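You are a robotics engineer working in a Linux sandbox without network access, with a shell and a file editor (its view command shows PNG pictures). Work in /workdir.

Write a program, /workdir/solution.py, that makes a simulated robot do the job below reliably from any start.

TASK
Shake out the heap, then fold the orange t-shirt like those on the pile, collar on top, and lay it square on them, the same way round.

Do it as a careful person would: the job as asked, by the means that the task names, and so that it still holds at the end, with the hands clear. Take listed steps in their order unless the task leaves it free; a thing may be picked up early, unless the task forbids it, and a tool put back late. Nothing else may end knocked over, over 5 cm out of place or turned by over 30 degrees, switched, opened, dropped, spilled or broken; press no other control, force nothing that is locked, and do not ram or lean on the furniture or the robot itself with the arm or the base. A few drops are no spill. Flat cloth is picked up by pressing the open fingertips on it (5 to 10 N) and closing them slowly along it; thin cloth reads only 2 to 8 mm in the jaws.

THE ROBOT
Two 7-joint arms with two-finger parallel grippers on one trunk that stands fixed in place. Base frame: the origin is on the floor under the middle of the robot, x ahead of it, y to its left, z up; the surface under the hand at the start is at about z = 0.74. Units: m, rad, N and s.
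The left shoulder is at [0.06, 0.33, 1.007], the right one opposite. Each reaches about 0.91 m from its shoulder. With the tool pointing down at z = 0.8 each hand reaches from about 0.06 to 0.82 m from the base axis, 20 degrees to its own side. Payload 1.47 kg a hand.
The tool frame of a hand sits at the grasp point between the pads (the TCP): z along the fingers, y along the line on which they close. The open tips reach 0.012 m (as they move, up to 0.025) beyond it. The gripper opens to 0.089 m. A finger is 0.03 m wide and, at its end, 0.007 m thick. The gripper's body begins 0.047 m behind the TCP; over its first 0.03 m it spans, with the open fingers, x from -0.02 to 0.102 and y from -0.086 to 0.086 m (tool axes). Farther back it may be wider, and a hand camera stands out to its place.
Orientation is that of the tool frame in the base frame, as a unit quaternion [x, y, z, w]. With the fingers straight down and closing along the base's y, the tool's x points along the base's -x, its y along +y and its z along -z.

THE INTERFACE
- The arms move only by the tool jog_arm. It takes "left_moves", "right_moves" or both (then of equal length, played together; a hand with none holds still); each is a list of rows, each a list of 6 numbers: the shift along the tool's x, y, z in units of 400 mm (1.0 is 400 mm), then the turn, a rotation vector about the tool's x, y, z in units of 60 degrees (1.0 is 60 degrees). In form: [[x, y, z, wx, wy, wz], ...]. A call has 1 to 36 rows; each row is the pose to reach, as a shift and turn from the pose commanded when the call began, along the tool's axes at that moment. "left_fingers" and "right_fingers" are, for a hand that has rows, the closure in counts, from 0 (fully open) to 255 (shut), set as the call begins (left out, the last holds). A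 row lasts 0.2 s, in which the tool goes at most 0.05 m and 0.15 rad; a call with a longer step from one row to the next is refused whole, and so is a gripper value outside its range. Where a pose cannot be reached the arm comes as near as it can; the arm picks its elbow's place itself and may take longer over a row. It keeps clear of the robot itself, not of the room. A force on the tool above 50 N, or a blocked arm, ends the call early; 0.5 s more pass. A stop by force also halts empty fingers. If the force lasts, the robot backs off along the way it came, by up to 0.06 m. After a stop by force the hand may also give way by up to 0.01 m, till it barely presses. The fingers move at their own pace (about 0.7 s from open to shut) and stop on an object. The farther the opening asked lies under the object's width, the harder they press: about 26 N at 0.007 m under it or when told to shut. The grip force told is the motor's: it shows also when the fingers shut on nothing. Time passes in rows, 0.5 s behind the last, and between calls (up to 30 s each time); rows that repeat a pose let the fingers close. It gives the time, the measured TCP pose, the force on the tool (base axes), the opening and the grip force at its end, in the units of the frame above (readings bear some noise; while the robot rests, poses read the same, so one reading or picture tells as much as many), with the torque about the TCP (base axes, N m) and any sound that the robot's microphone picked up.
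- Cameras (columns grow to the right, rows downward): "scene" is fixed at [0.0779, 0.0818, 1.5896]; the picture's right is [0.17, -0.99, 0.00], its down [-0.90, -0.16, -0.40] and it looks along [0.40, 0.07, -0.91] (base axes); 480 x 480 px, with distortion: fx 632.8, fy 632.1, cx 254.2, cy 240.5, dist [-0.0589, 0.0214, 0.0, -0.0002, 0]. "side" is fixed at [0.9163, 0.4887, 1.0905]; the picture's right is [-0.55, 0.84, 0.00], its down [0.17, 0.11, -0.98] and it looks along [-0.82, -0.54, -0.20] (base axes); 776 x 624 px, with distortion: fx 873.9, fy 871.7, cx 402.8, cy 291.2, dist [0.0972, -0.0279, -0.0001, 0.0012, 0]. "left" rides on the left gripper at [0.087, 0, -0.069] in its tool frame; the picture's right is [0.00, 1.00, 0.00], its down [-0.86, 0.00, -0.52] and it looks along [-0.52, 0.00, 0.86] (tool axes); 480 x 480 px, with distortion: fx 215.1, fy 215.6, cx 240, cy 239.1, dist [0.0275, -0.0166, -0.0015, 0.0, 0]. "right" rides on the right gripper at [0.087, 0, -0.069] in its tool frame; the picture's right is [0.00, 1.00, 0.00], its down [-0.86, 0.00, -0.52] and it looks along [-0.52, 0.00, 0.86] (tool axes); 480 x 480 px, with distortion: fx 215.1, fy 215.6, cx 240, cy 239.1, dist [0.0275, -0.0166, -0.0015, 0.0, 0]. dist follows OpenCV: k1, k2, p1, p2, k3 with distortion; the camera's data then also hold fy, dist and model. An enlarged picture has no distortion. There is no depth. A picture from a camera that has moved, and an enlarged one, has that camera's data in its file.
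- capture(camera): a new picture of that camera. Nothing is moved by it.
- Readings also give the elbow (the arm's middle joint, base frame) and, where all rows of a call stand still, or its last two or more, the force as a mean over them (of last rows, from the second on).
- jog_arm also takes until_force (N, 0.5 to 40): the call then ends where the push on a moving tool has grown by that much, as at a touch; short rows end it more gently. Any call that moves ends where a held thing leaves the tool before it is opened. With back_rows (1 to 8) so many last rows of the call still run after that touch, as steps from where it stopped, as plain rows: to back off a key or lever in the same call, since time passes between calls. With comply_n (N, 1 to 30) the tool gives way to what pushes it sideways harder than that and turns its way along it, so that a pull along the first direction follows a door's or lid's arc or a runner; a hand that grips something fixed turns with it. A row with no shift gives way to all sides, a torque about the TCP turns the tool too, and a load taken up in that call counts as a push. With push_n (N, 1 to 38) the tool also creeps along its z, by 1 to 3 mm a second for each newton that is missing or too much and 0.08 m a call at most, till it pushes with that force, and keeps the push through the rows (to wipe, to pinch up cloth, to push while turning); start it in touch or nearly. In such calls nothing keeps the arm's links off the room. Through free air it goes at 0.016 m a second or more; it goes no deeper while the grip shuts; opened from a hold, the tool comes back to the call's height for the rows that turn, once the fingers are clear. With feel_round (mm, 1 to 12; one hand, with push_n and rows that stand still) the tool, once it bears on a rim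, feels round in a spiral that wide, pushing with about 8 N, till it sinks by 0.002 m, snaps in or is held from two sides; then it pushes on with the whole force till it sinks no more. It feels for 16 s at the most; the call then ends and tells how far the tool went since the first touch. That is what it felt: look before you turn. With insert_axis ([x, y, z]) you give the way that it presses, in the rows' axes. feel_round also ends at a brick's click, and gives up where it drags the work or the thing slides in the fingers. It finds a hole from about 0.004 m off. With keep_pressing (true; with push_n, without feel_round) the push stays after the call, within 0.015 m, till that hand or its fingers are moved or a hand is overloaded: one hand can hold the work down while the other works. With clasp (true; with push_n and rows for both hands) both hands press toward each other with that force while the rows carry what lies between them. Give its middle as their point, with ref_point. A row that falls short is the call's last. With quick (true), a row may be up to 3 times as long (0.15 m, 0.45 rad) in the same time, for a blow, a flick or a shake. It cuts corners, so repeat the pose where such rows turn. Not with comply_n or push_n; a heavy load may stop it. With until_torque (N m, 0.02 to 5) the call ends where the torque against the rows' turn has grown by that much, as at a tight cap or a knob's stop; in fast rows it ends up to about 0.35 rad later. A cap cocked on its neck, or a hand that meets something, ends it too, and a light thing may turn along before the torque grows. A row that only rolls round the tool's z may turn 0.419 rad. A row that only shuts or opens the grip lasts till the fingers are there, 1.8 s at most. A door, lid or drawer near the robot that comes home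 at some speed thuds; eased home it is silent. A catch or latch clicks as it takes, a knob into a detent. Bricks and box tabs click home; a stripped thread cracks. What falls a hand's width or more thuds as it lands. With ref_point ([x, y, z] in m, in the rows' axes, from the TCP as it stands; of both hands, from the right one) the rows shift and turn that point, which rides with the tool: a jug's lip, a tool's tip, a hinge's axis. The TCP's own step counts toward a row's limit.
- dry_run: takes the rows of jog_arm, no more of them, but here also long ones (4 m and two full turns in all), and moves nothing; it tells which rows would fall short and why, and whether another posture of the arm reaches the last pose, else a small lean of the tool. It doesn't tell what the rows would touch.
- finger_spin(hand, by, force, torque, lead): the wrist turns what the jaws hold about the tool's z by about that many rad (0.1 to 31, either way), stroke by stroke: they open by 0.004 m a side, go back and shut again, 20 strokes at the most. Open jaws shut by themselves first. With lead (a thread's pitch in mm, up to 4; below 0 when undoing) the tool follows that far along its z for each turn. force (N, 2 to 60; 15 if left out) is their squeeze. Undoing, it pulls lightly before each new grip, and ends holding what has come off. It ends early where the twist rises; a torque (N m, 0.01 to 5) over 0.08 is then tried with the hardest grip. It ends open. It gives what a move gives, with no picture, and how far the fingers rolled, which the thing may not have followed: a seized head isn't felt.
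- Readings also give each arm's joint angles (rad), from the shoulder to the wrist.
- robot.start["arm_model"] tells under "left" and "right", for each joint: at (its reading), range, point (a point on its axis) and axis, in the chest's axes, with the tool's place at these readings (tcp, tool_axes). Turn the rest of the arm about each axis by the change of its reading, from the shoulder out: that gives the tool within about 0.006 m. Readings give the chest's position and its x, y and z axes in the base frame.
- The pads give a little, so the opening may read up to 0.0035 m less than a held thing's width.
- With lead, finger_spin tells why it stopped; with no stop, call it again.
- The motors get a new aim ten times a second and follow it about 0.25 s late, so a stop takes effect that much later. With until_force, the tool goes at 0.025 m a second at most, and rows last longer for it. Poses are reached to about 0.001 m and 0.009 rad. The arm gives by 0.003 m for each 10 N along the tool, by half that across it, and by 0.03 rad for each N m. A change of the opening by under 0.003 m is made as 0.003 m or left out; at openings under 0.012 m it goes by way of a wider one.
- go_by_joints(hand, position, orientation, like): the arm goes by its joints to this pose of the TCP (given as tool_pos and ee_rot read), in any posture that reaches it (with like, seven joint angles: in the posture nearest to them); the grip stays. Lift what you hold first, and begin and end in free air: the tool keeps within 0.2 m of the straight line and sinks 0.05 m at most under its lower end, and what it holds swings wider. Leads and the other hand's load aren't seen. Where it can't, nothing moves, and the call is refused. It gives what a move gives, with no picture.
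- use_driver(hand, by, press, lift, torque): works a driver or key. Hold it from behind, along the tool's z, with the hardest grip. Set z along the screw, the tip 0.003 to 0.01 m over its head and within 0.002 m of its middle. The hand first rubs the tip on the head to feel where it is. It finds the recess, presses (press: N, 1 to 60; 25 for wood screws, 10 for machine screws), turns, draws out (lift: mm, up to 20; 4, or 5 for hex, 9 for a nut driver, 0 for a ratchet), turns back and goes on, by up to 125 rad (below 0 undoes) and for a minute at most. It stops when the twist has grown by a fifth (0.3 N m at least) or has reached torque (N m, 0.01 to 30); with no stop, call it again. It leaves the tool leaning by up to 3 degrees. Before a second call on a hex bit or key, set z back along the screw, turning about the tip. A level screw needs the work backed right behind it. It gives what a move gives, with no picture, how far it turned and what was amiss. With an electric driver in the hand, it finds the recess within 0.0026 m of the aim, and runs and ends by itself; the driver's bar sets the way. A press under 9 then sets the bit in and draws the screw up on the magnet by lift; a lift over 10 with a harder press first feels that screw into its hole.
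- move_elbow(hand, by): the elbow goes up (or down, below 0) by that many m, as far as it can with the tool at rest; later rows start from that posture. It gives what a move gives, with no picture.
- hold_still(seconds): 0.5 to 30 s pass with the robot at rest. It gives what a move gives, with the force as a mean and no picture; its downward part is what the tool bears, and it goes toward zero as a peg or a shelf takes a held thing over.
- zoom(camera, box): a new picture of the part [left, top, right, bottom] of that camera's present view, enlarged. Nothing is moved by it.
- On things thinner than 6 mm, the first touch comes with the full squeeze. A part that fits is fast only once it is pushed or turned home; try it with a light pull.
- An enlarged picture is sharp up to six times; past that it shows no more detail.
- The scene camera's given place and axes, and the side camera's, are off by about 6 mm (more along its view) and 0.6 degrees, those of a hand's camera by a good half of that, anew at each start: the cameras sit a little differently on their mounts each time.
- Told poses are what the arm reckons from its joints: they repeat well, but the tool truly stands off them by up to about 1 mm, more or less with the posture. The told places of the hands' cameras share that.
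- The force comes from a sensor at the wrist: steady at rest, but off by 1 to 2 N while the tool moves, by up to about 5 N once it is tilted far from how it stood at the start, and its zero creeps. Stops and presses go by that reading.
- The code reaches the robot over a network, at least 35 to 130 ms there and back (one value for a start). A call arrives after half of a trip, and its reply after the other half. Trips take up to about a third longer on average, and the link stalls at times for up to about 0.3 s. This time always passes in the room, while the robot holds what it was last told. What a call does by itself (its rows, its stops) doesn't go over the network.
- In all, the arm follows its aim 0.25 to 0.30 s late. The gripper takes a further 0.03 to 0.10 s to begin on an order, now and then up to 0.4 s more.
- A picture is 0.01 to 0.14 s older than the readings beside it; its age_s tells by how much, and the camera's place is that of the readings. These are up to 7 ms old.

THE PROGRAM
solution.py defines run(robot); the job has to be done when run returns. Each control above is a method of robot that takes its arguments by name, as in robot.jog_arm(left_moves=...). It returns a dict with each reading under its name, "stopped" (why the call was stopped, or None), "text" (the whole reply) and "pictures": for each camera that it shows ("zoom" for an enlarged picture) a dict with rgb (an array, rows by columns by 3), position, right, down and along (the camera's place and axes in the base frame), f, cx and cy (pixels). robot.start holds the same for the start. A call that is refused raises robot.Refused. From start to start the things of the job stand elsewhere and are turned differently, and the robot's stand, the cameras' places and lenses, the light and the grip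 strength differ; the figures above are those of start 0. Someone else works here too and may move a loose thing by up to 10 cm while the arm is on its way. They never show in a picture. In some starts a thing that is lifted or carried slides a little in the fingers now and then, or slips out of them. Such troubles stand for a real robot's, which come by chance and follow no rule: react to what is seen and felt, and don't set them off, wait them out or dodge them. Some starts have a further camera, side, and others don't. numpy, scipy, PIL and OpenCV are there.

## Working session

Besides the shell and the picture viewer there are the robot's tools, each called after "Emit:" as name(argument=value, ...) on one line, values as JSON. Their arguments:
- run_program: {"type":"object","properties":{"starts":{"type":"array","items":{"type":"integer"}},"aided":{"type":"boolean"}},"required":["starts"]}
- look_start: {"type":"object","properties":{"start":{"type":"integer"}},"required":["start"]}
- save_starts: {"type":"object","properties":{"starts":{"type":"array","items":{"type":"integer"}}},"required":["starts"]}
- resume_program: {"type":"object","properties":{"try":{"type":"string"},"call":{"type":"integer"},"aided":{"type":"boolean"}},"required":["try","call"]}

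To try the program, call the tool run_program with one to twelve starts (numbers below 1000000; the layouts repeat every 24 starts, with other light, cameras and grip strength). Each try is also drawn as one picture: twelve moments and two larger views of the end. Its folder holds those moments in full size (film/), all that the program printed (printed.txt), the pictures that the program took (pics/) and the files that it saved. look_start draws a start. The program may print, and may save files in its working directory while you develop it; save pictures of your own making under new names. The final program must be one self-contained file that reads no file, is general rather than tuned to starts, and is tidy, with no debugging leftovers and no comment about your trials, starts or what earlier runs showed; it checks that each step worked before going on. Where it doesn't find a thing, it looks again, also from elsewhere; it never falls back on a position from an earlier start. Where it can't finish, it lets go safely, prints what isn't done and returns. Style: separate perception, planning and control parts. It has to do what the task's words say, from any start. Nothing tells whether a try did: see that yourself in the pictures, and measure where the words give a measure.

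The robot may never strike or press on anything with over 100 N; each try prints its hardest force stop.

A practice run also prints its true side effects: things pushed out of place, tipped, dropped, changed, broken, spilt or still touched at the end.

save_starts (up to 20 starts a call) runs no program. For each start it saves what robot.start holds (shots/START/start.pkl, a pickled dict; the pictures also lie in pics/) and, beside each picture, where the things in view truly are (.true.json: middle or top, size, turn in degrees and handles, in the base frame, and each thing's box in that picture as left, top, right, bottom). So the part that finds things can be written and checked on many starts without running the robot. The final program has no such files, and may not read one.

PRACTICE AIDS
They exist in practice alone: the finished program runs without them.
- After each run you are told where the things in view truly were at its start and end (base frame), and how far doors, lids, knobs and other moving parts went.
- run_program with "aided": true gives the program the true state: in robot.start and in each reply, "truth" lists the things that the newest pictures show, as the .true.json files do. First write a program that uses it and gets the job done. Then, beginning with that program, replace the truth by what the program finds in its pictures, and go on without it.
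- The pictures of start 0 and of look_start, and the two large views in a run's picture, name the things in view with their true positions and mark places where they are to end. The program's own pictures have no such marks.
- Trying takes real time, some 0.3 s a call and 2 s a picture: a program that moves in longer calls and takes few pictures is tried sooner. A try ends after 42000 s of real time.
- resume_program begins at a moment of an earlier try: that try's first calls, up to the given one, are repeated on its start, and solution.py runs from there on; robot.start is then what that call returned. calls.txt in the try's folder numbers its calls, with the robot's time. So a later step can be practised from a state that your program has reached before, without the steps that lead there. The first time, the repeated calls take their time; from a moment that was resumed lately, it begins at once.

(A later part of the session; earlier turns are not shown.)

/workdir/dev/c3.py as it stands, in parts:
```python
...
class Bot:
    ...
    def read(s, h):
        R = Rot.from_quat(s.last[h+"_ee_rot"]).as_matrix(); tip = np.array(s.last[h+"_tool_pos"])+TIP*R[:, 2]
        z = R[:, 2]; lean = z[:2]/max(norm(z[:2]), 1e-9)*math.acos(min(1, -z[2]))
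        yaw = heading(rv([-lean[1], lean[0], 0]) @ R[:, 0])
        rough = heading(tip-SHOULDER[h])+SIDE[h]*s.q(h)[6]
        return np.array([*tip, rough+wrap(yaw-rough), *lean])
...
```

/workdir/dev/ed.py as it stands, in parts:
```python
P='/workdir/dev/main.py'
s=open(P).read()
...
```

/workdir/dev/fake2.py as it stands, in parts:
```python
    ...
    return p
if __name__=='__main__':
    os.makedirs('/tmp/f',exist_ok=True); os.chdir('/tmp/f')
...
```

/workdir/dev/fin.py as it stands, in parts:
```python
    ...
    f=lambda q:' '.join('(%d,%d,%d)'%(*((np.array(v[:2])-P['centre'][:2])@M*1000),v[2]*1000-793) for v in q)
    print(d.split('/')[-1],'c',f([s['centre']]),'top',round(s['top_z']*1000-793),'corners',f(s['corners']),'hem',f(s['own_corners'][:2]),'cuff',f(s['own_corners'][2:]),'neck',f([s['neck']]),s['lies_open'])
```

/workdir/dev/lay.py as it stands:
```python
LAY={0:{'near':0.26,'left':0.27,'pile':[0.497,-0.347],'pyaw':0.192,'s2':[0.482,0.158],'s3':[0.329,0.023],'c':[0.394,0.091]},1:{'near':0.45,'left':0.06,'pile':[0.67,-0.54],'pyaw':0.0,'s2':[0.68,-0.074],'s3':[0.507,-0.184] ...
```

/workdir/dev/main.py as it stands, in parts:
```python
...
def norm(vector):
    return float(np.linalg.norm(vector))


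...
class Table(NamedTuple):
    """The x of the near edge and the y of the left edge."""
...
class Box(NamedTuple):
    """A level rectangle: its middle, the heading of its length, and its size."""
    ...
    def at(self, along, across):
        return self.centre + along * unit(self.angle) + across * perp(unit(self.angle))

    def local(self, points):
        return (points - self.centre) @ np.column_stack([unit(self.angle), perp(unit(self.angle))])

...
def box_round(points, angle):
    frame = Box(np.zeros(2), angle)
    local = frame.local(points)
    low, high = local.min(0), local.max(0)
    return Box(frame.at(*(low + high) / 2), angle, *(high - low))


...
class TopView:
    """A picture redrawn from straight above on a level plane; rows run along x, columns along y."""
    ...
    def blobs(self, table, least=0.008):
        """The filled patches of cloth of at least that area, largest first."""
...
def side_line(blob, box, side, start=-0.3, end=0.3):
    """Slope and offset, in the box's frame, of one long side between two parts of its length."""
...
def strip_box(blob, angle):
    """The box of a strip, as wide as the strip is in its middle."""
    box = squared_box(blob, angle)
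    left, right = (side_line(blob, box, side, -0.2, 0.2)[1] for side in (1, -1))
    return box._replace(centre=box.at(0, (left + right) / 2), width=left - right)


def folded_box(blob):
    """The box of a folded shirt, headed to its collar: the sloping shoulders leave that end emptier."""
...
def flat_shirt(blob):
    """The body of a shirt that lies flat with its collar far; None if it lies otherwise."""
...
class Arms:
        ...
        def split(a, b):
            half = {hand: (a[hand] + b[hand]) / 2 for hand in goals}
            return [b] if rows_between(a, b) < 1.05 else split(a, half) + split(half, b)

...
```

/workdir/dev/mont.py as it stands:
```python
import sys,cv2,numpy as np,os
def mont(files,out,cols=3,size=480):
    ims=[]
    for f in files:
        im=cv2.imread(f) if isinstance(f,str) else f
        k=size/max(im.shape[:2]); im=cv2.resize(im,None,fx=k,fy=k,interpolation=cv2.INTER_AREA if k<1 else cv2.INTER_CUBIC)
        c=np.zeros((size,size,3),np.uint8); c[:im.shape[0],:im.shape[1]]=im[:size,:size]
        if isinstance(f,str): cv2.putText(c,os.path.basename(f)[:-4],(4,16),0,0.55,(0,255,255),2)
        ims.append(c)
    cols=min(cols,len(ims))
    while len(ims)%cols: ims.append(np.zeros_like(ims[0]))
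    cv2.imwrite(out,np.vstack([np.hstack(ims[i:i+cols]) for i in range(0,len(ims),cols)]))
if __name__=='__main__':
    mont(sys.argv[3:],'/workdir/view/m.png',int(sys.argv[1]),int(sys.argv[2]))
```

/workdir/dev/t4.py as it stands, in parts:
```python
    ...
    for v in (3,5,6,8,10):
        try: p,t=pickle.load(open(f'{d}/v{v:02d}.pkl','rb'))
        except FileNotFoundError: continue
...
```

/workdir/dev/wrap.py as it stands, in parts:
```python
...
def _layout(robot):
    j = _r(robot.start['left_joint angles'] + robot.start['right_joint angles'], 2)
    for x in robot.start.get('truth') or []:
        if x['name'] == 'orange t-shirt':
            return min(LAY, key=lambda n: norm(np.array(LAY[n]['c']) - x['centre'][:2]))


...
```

View /workdir/view/m.png

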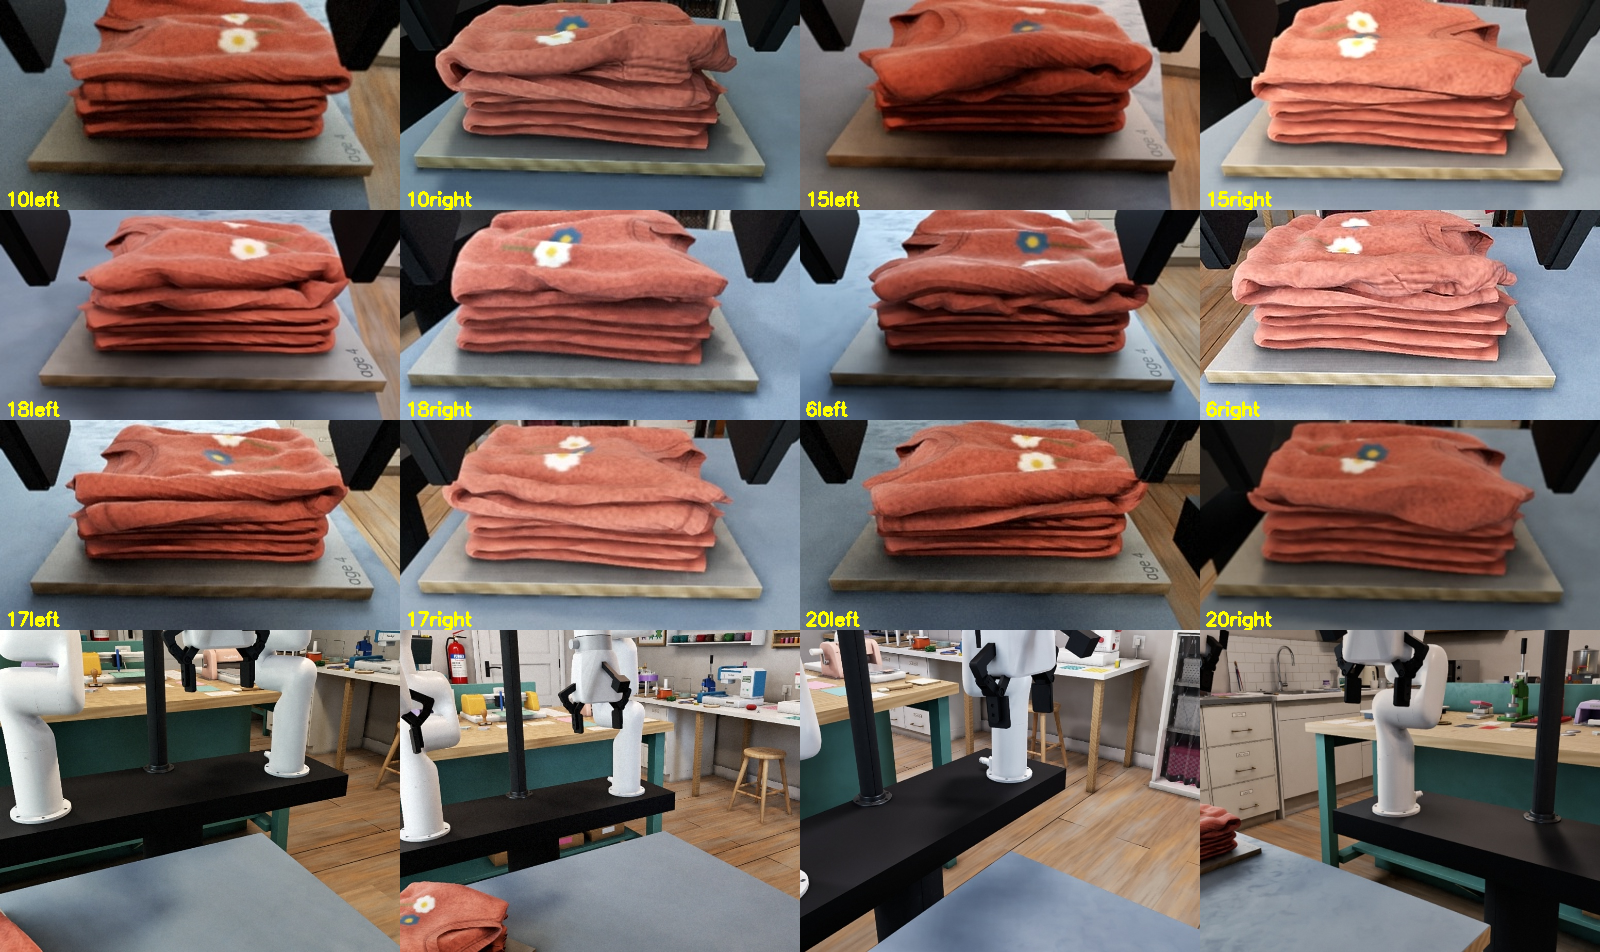

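```bash
cd /workdir && python3 dev/ov.py 6 270 0.27 $(for v in 07 08; do for n in 0 3 6 10 12 15 17 18 20 21 23; do ls runs/020_start$n/v$v.pkl; done; ls runs/020_start0/v06.pkl; done); for n in 0 3 6 10 12 15 17 18 20 21 23; do echo $n $(grep strip_box runs/020_start$n/log.txt | cut -c15-70) $(grep lay_on_pile/pinch/grip runs/020_start$n/log.txt | grep -oE " g[0-9.]+") $(grep fold_under/pinch_in_line/pinch/grip runs/020_start$n/log.txt | grep -oE " g[0-9.]+"); done
```

```text
0 ('box', [0.479, 0.036], [0.08, 0.45, 0.17]) [] g4.7 g4.0 g5.0 g4.0 g3.2 g4.0
3 ('box', [0.517, -0.019], [-0.06, 0.444, 0.166]) [] g6.1 g4.4 g3.7 g3.7 g4.4 g6.5
6 ('box', [0.616, -0.012], [-0.011, 0.443, 0.186]) [] g7.2 g6.0 g3.6 g4.4 g2.4 g4.0
10 ('box', [0.554, -0.061], [-0.002, 0.444, 0.184]) [] g8.1 g6.4 g3.6 g4.0 g4.4 g3.6
12 ('box', [0.513, -0.055], [-0.054, 0.447, 0.165]) [] g6.5 g5.3 g4.0 g4.0 g4.7 g3.7
15 ('box', [0.613, 0.019], [0.031, 0.434, 0.181]) [] g5.7 g5.7 g4.3 g4.3 g3.5 g3.2
17 ('box', [0.506, -0.109], [-0.021, 0.435, 0.171]) [] g7.0 g7.0 g4.4 g4.1 g4.4 g4.8
18 ('box', [0.514, -0.108], [-0.021, 0.44, 0.171]) [] g4.8 g4.8 g3.6 g4.4 g4.0 g3.2
20 ('box', [0.482, -0.058], [-0.089, 0.446, 0.177]) [] g6.4 g6.1 g4.1 g3.5 g4.3 g4.1
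21 ('box', [0.555, -0.103], [-0.0, 0.441, 0.173]) [] g6.9 g6.0 g3.9 g3.9 g4.5 g3.9
23 ('box', [0.471, -0.064], [0.003, 0.445, 0.163]) [] g6.8 g6.4 g3.2 g4.0 g4.8 g4.0
```

View /workdir/view/m.png

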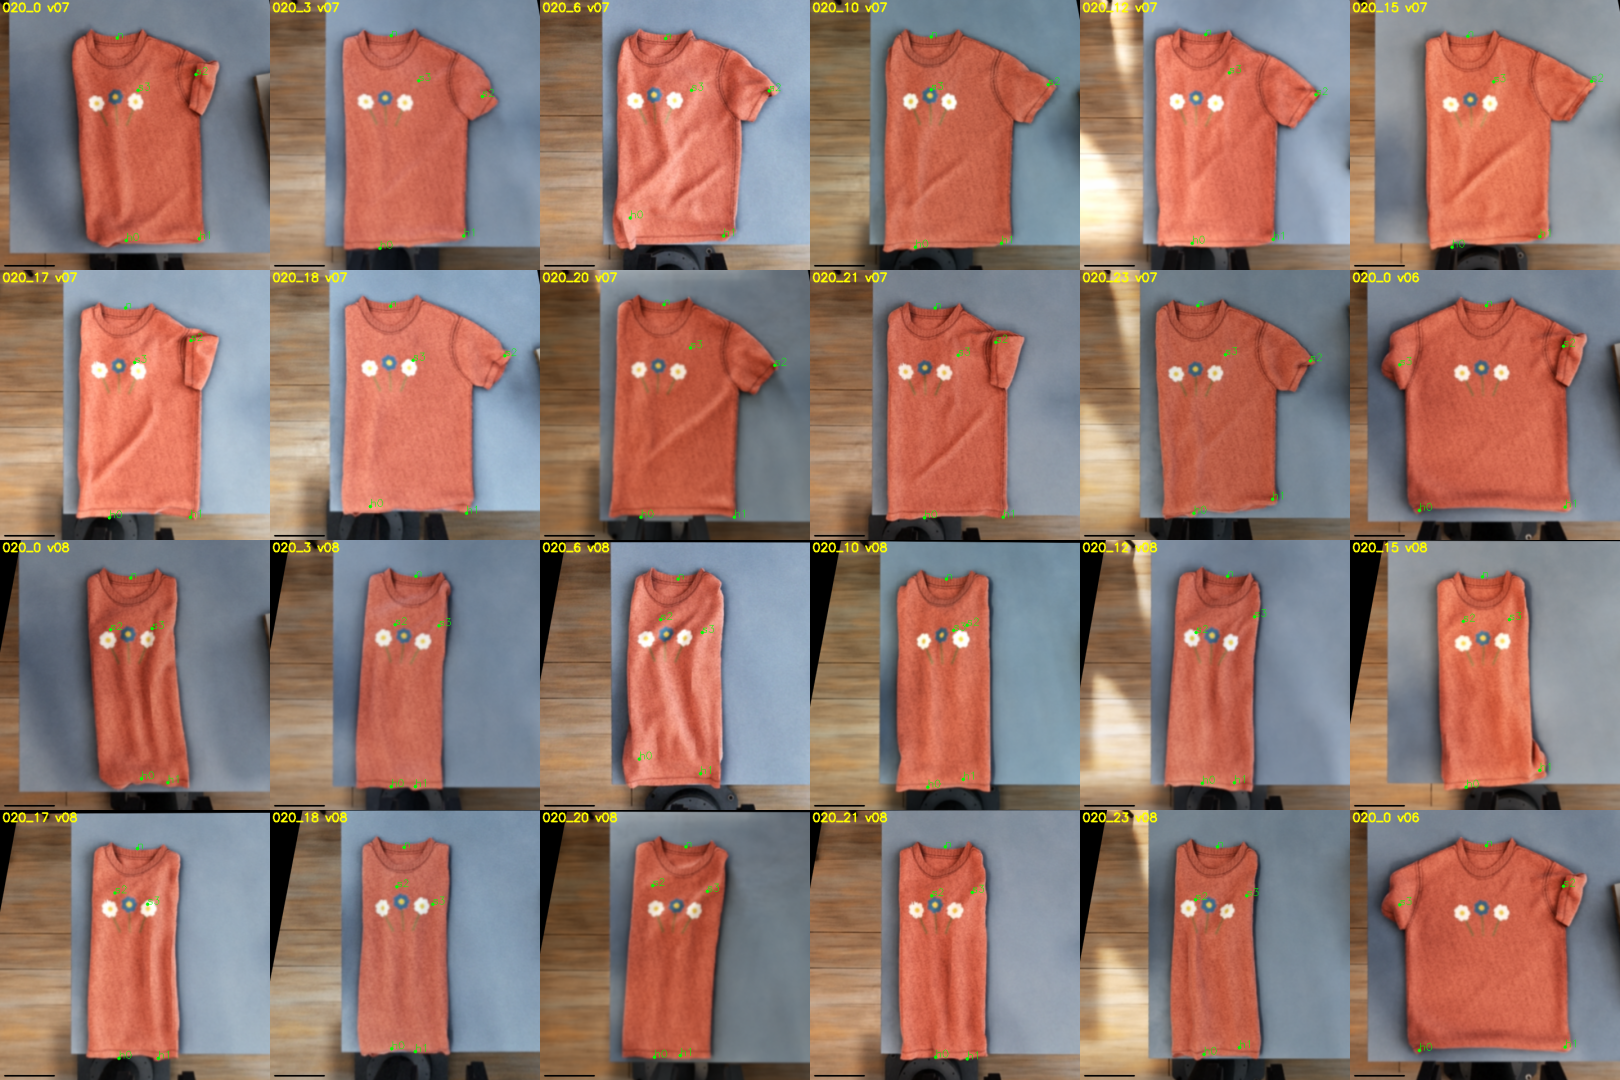

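```bash
cd /workdir && python3 - <<'E'
import cv2,numpy as np,re,os
T=[]
for n in (0,3,6,10,12,15,17,18,20,21,23):
    L=[l for l in open(f'runs/020_start{n}/log.txt') if 'lay_on_pile/move' in l]
    k=int(L[1].split()[0])
    for cam in ('side','scene'):
        f=f'runs/020_start{n}/f{k:03d}_{cam}.jpg'
        if os.path.exists(f):
            im=cv2.imread(f).astype(int); b,g,r=im.transpose(2,0,1); m=((r-g)>45)&((r-g)>2.5*(g-b))
            m=cv2.morphologyEx(m.astype('u1'),cv2.MORPH_OPEN,np.ones((9,9)))
            if m.sum()<500: continue
            nn,lab,st,c=cv2.connectedComponentsWithStats(m); i=1+st[1:,4].argmax(); x,y=c[i]
            h=170 if cam=='side' else 150
            cr=cv2.getRectSubPix(im.astype('u1'),(2*h,2*h),(float(x),float(y))); cr=cv2.resize(cr,(270,270)); cv2.putText(cr,f'{n}{cam}',(3,18),0,.6,(0,255,255),2); T.append(cr)
while len(T)%6: T.append(T[0]*0)
cv2.imwrite('view/m.png',np.vstack([np.hstack(T[i:i+6]) for i in range(0,len(T),6)]))
E
```

```text
(no output)
```

View /workdir/view/m.png

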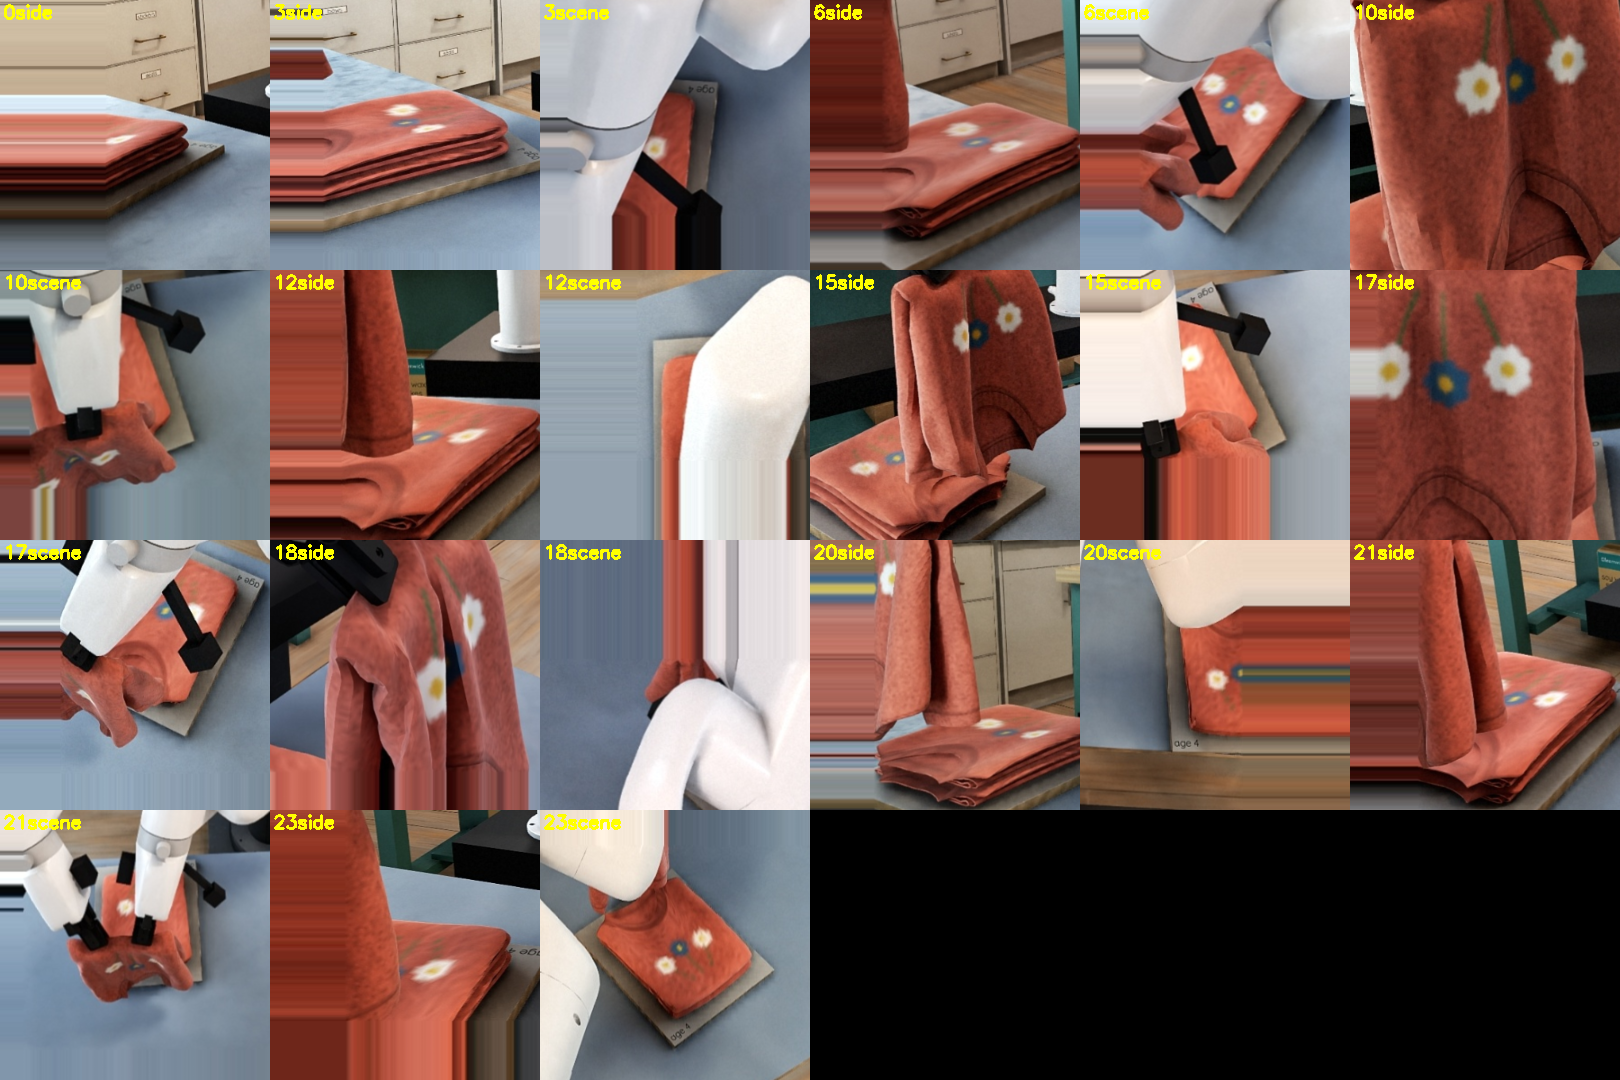

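```bash
cd /workdir && cat > dev/t5.py <<'E'
"""strip measures against the final bundle, all in mm"""
import sys,pickle,glob,re
sys.path.insert(0,'/workdir/dev')
from main import *; from lay import LAY
def get(d,v):
    p,t=pickle.load(open(v if isinstance(v,str) else f'{d}/v{v:02d}.pkl','rb'))
    s=[x for x in t if x['name']=='orange t-shirt']; P=[x for x in t if x['name'].startswith('folded')]
    return p,(s[0] if s else None),(max(P,key=lambda x:x['centre'][2]) if P else None)
def edges(b,B,st):
    a,c=B.local(b.outline).T
    return [[int(1000*f(c[abs(a-x)<.003])) if (abs(a-x)<.003).any() else 0 for x in st] for f in (np.max,np.min)]
def pic(d,key,last=False):
    L=[l for l in open(d+'/log.txt') if 'PIC' in l and key in l]
    return int(re.search(r'v(\d\d)',L[-1 if last else 0]).group(1)) if L else None
I=lambda v:(np.array(v)*1000).round().astype(int).tolist()
if __name__=='__main__':
  for d in sys.argv[1:]:
    n=int(d.split('start')[1])%24; L=LAY[n]; T=Table(L['near'],L['left'])
    if not pic(d,'lay_on_pile'): continue
    o=d.split('start')[1]
    for v in (pic(d,'fold_under'),pic(d,'fold_under',True)):
        p,s,_=get(d,v); c=np.array(s['centre'][:2]); b=TopView(p,c-.33,c+.33,.005).blobs(T); b=min(b,key=lambda b:norm(b.centre-c))
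        oc=np.array(s['own_corners'])[:,:2]; neck=np.array(s['neck'][:2]); 
        if v==pic(d,'fold_under'):
            B=box_round(b.outline,0.); B=box_round(b.outline,side_line(b,B,1,-.4,.35)[0]); B=B._replace(centre=B.at(0,B.local(neck)[1]))
            o+=f" | f1 L{edges(b,B,(-.19,0,.16))[0]} h{I(B.local(oc[:2])[:,1])}"
        else:
            B=strip_box(b,0.); e=edges(b,B,(-.19,0,.16))
            o+=f" | S L{e[0]} R{e[1]} n{I(B.local(neck)[1])} h{I(B.local(oc[:2])[:,1])} c{I(B.local(oc[2:])[:,1])} z{round(s['top_z']*1000-740)}"
    p,s,P=get(d,pic(d,'lay_on_pile')); c=np.array(P['centre'][:2]); B=Box(c,math.radians(P['yaw']+90))
    b=min(TopView(p,c-.33,c+.33,.068).blobs(T),key=lambda b:norm(b.centre-c)); e=edges(b,B,(-.09,-.03,.03,.07))
    print(o,f"\n      END L{e[0]} R{e[1]} n{I(B.local(np.array(s['neck'][:2])))} len{I([B.local(b.outline)[:,0].min(),B.local(b.outline)[:,0].max()])} z{round(s['top_z']*1000-793)}")
E
python3 dev/t5.py $(ls -d runs/020_start* | sort -V) runs/019_start{0,11,13}
```

```text
0 | f1 L[90, 91, 93] h[12, -134] | S L[85, 85, 81] R[-93, -85, -96] n-8 h[2, -50] c[40, -42] z28 
      END L[79, 85, 92, 85] R[-90, -109, -125, -121] n[91, -13] len[-123, 111] z36
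3 | f1 L[96, 92, 95] h[27, -141] | S L[79, 83, 77] R[-92, -81, -82] n-16 h[10, -39] c[21, -67] z29 
      END L[85, 95, 106, 107] R[-76, -82, -85, -90] n[97, -6] len[-119, 108] z38
6 | f1 L[96, 92, 93] h[65, -123] | S L[98, 94, 87] R[-94, -93, -95] n-5 h[68, -54] c[29, -55] z30 
      END L[88, 88, 93, 92] R[-95, -109, -120, -109] n[93, -3] len[-119, 109] z42
10 | f1 L[88, 89, 88] h[28, -144] | S L[91, 93, 92] R[-94, -92, -89] n-5 h[31, -39] c[-47, -20] z32 
      END L[84, 85, 92, 93] R[-96, -101, -109, -106] n[98, -10] len[-129, 109] z50
12 | f1 L[100, 100, 99] h[32, -131] | S L[84, 82, 80] R[-90, -82, -86] n-18 h[10, -54] c[39, -76] z30 
      END L[81, 90, 102, 105] R[-77, -84, -91, -89] n[100, -16] len[-116, 110] z39
15 | f1 L[84, 84, 85] h[37, -139] | S L[90, 90, 88] R[-117, -89, -87] n-3 h[43, -106] c[38, -54] z30 
      END L[84, 97, 108, 110] R[-88, -92, -92, -94] n[99, 7] len[-116, 109] z44
17 | f1 L[88, 88, 89] h[26, -136] | S L[86, 84, 82] R[-94, -83, -88] n-5 h[24, -55] c[38, -27] z30 
      END L[81, 88, 100, 100] R[-84, -95, -104, -100] n[96, -11] len[-121, 105] z34
18 | f1 L[85, 83, 86] h[29, -163] | S L[85, 84, 86] R[-93, -85, -85] n5 h[21, -26] c[17, -55] z28 
      END L[73, 81, 91, 93] R[-90, -90, -99, -101] n[88, -2] len[-111, 113] z44
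20 | f1 L[90, 89, 89] h[32, -155] | S L[84, 89, 90] R[-92, -86, -91] n-7 h[19, -33] c[53, -58] z25 
      END L[83, 91, 98, 102] R[-82, -93, -101, -99] n[99, -6] len[-114, 112] z36
21 | f1 L[92, 93, 94] h[21, -137] | S L[81, 87, 86] R[-87, -87, -85] n-6 h[14, -48] c[22, -60] z29 
      END L[85, 95, 109, 108] R[-82, -88, -91, -86] n[103, 13] len[-120, 112] z40
23 | f1 L[92, 90, 86] h[32, -126] | S L[82, 82, 74] R[-93, -80, -88] n-9 h[20, -51] c[36, -67] z31 
      END L[81, 92, 102, 104] R[-76, -82, -85, -82] n[98, 2] len[-122, 107] z40
0 | f1 L[106, 94, 90] h[70, -148] | S L[100, 91, 84] R[-93, -91, -96] n-11 h[62, -49] c[-14, -8] z31 
      END L[80, 99, 115, 109] R[-96, -104, -107, -109] n[93, -25] len[-117, 110] z42
11 | f1 L[86, 86, 85] h[24, -154] | S L[84, 88, 84] R[-88, -87, -90] n-2 h[22, -51] c[28, -54] z27 
      END L[89, 94, 95, 91] R[-83, -90, -97, -98] n[98, 2] len[-117, 109] z39
13 | f1 L[89, 84, 87] h[54, -138] | S L[92, 92, 89] R[-91, -91, -89] n1 h[41, -54] c[48, -48] z27 
      END L[86, 94, 102, 96] R[-93, -99, -106, -107] n[98, -2] len[-122, 106] z41
```

```bash
cd /workdir && cat > /tmp/t.py <<'E'
import sys; sys.path.insert(0,'/workdir/dev')
from t5 import *
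for d in sys.argv[1:]:
    n=int(d.split('start')[1])%24; L=LAY[n]; T=Table(L['near'],L['left'])
    if not pic(d,'lay_on_pile'): continue
    log=open(d+'/log.txt').read()
    p,s,P=get(d,3); c=np.array(P['centre'][:2]); b=min(TopView(p,c-.33,c+.33,.045).blobs(T),key=lambda b:norm(b.centre-c)); B=folded_box(b)
    p,s,_=get(d,pic(d,'shake_by_hem',True)); c2=np.array(s['centre'][:2]); b=min(TopView(p,c2-.33,c2+.33,.005).blobs(T),key=lambda b:norm(b.centre-c2)); F=flat_shirt(b)
    oc=np.array(s['own_corners'])[:2,:2]; strip=float(re.search(r'strip=(np.float64\()?([-\d.e]+)',log).group(2))
    print(n,'pile err',I(B.centre-c),'w',I(B.width),'neck err',I(F.at(F.length/2,0)-s['neck'][:2]),'hem err',I(F.at(-F.length/2,0)-oc.mean(0)),'w',I([F.width,norm(oc[0]-oc[1])]),'end',I(min(0,F.centre[1]+.028-strip)),'x',I(F.centre[0]))
E
python3 /tmp/t.py $(ls -d runs/020_start* | sort -V)
```

```text
0 pile err [1, -2] w 185 neck err [14, 0] hem err [-3, -2] w [311, 291] end 0 x 488
3 pile err [-1, 3] w 182 neck err [10, 3] hem err [4, 7] w [307, 276] end -49 x 532
6 pile err [2, -4] w 184 neck err [18, -3] hem err [-8, -3] w [306, 259] end -74 x 632
10 pile err [-3, -1] w 184 neck err [13, -1] hem err [2, -10] w [318, 305] end -59 x 567
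12 pile err [1, 4] w 182 neck err [9, 4] hem err [-1, -4] w [295, 296] end -62 x 529
15 pile err [-1, -1] w 180 neck err [6, -2] hem err [1, -11] w [304, 288] end 0 x 622
17 pile err [-2, 1] w 182 neck err [8, 2] hem err [-5, -3] w [298, 287] end -55 x 513
18 pile err [3, -1] w 184 neck err [19, 1] hem err [-2, -1] w [306, 306] end -44 x 526
20 pile err [1, 1] w 182 neck err [12, 2] hem err [10, 11] w [308, 290] end -55 x 494
21 pile err [-3, 3] w 181 neck err [6, 4] hem err [1, 1] w [309, 288] end -49 x 572
23 pile err [-1, 1] w 180 neck err [5, 1] hem err [-6, -1] w [305, 283] end -53 x 491
```

```bash
cd /workdir && python3 dev/mont.py 6 270 $(for n in 1 17 21; do ls runs/020_start$n/f0[12]*_side.jpg | tail -3;  ls runs/020_start$n/f0[12]*_scene.jpg | tail -3; done); for n in 17 21 3; do grep shake_by_ends runs/020_start$n/log.txt | sed -n '5,9p' | cut -c1-170 | sed 's/EXPERIMENT.shake_by_ends//'; done; for n in 0 3 6 10 12 15 17 18 20 21 23; do grep -B1 lay_on_pile/pinch/grip runs/020_start$n/log.txt | grep -oE "F\[[^]]*\] g[0-9.]+" | sed 's/F\[[^,]*,[^,]*,//' | tr '\n' ' '; echo; done
```

```text
16 t40 /pinch/grip  |L [0.529, -0.052, 0.768] F[-1.0, -1.0, 6.0] g6.3 q3 0.3 q7 0.3 |R [0.372, -0.176, 0.768] F[-1.0, 1.0, 9.0] g4.4 q3 -0.3 q7 -2
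19 t43 /move  |L [0.492, 0.028, 1.163] F[1.0, -4.0, -1.0] g6.3 q3 0.2 q7 0.9 |R [0.494, -0.368, 1.164] F[-0.0, 4.0, -0.0] g4.1 q3 -0.4 q7 -2.4
22 t44 /shake  |L [0.493, 0.028, 1.161] F[1.0, -4.0, -3.0] g6.3 q3 0.2 q7 0.9 |R [0.494, -0.368, 1.162] F[0.0, 4.0, -1.0] g4.1 q3 -0.4 q7 -2.4
25 t49 /move  |L [0.373, -0.259, 0.804] F[2.0, -0.0, 1.0] g5.9 q3 0.3 q7 0.9 |R [0.709, -0.272, 0.805] F[-4.0, -0.0, 1.0] g3.7 q3 -0.4 q7 -2.2
28 t50 /grip  |L [0.369, -0.259, 0.801] F[-0.0, 0.0, -0.0] g30.0 q3 0.3 q7 0.9 |R [0.71, -0.271, 0.804] F[-1.0, -0.0, 0.0] g29.6 q3 -0.4 q7 -2.2
14 t36 /pinch/grip  |L [0.564, -0.076, 0.767] F[-1.0, -1.0, 6.0] g6.0 q3 0.3 q7 0.1 |R [0.385, -0.171, 0.769] F[1.0, 2.0, 9.0] g5.1 q3 -0.3 q7 -2.
17 t39 /move  |L [0.519, 0.034, 1.163] F[0.0, -2.0, -0.0] g5.1 q3 0.2 q7 0.9 |R [0.52, -0.364, 1.163] F[-0.0, 3.0, -1.0] g4.8 q3 -0.5 q7 -2.5
20 t41 /shake  |L [0.52, 0.035, 1.163] F[2.0, -2.0, -1.0] g5.1 q3 0.2 q7 0.9 |R [0.52, -0.363, 1.162] F[-0.0, 3.0, -0.0] g4.8 q3 -0.5 q7 -2.4
23 t46 /move  |L [0.401, -0.254, 0.806] F[3.0, 1.0, -1.0] g4.8 q3 0.2 q7 0.8 |R [0.736, -0.264, 0.804] F[-2.0, -0.0, 0.0] g4.8 q3 -0.4 q7 -2.2
26 t48 /grip  |L [0.396, -0.253, 0.801] F[1.0, 0.0, -1.0] g30.0 q3 0.2 q7 0.8 |R [0.735, -0.265, 0.803] F[-0.0, 0.0, -0.0] g29.7 q3 -0.4 q7 -2.2
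16 t35 /move  |L [0.491, 0.133, 1.163] F[0.0, -4.0, -1.0] g3.7 q3 -0.0 q7 0.7 |R [0.492, -0.264, 1.164] F[-0.0, 5.0, -0.0] g3.1 q3 -0.6 q7 -2.1
19 t37 /shake  |L [0.492, 0.133, 1.164] F[-0.0, -4.0, 1.0] g3.7 q3 -0.1 q7 0.7 |R [0.492, -0.264, 1.164] F[-0.0, 4.0, -0.0] g3.1 q3 -0.6 q7 -2.1
22 t42 /move  |L [0.375, -0.236, 0.803] F[3.0, 0.0, -1.0] g3.7 q3 0.1 q7 0.7 |R [0.71, -0.25, 0.805] F[-3.0, -0.0, 0.0] g2.7 q3 -0.6 q7 -2.3
25 t44 /grip  |L [0.37, -0.238, 0.8] F[0.0, 1.0, -0.0] g29.6 q3 0.1 q7 0.7 |R [0.71, -0.25, 0.805] F[-1.0, 0.0, 0.0] g29.9 q3 -0.6 q7 -2.3
28 t47 /move  |L [0.37, 0.011, 0.971] F[-0.0, 0.0, -1.0] g29.6 q3 -0.0 q7 0.5 |R [0.61, -0.35, 1.004] F[-0.0, -1.0, 0.0] g29.9 q3 -0.8 q7 -2.3
 5.0] g40.0  4.0] g40.0  6.0] g4.7  4.0] g4.0 
 4.0] g40.5  5.0] g40.5  6.0] g6.1  6.0] g4.4 
 4.0] g51.6  4.0] g52.0  7.0] g7.2  6.0] g6.0 
 4.0] g52.0  6.0] g8.1  7.0] g6.4 
 5.0] g40.0  3.0] g6.5  6.0] g5.3 
 3.0] g39.7  3.0] g40.0  5.0] g5.7  5.0] g5.7 
 4.0] g52.5  3.0] g52.2  5.0] g7.0  6.0] g7.0 
 5.0] g40.4  6.0] g40.0  4.0] g4.8  8.0] g4.8 
 5.0] g40.0  5.0] g40.3  6.0] g6.4  5.0] g6.1 
 3.0] g39.9  4.0] g40.5  4.0] g6.9  6.0] g6.0 
 6.0] g52.4  4.0] g52.0  6.0] g6.8  8.0] g6.4 
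```

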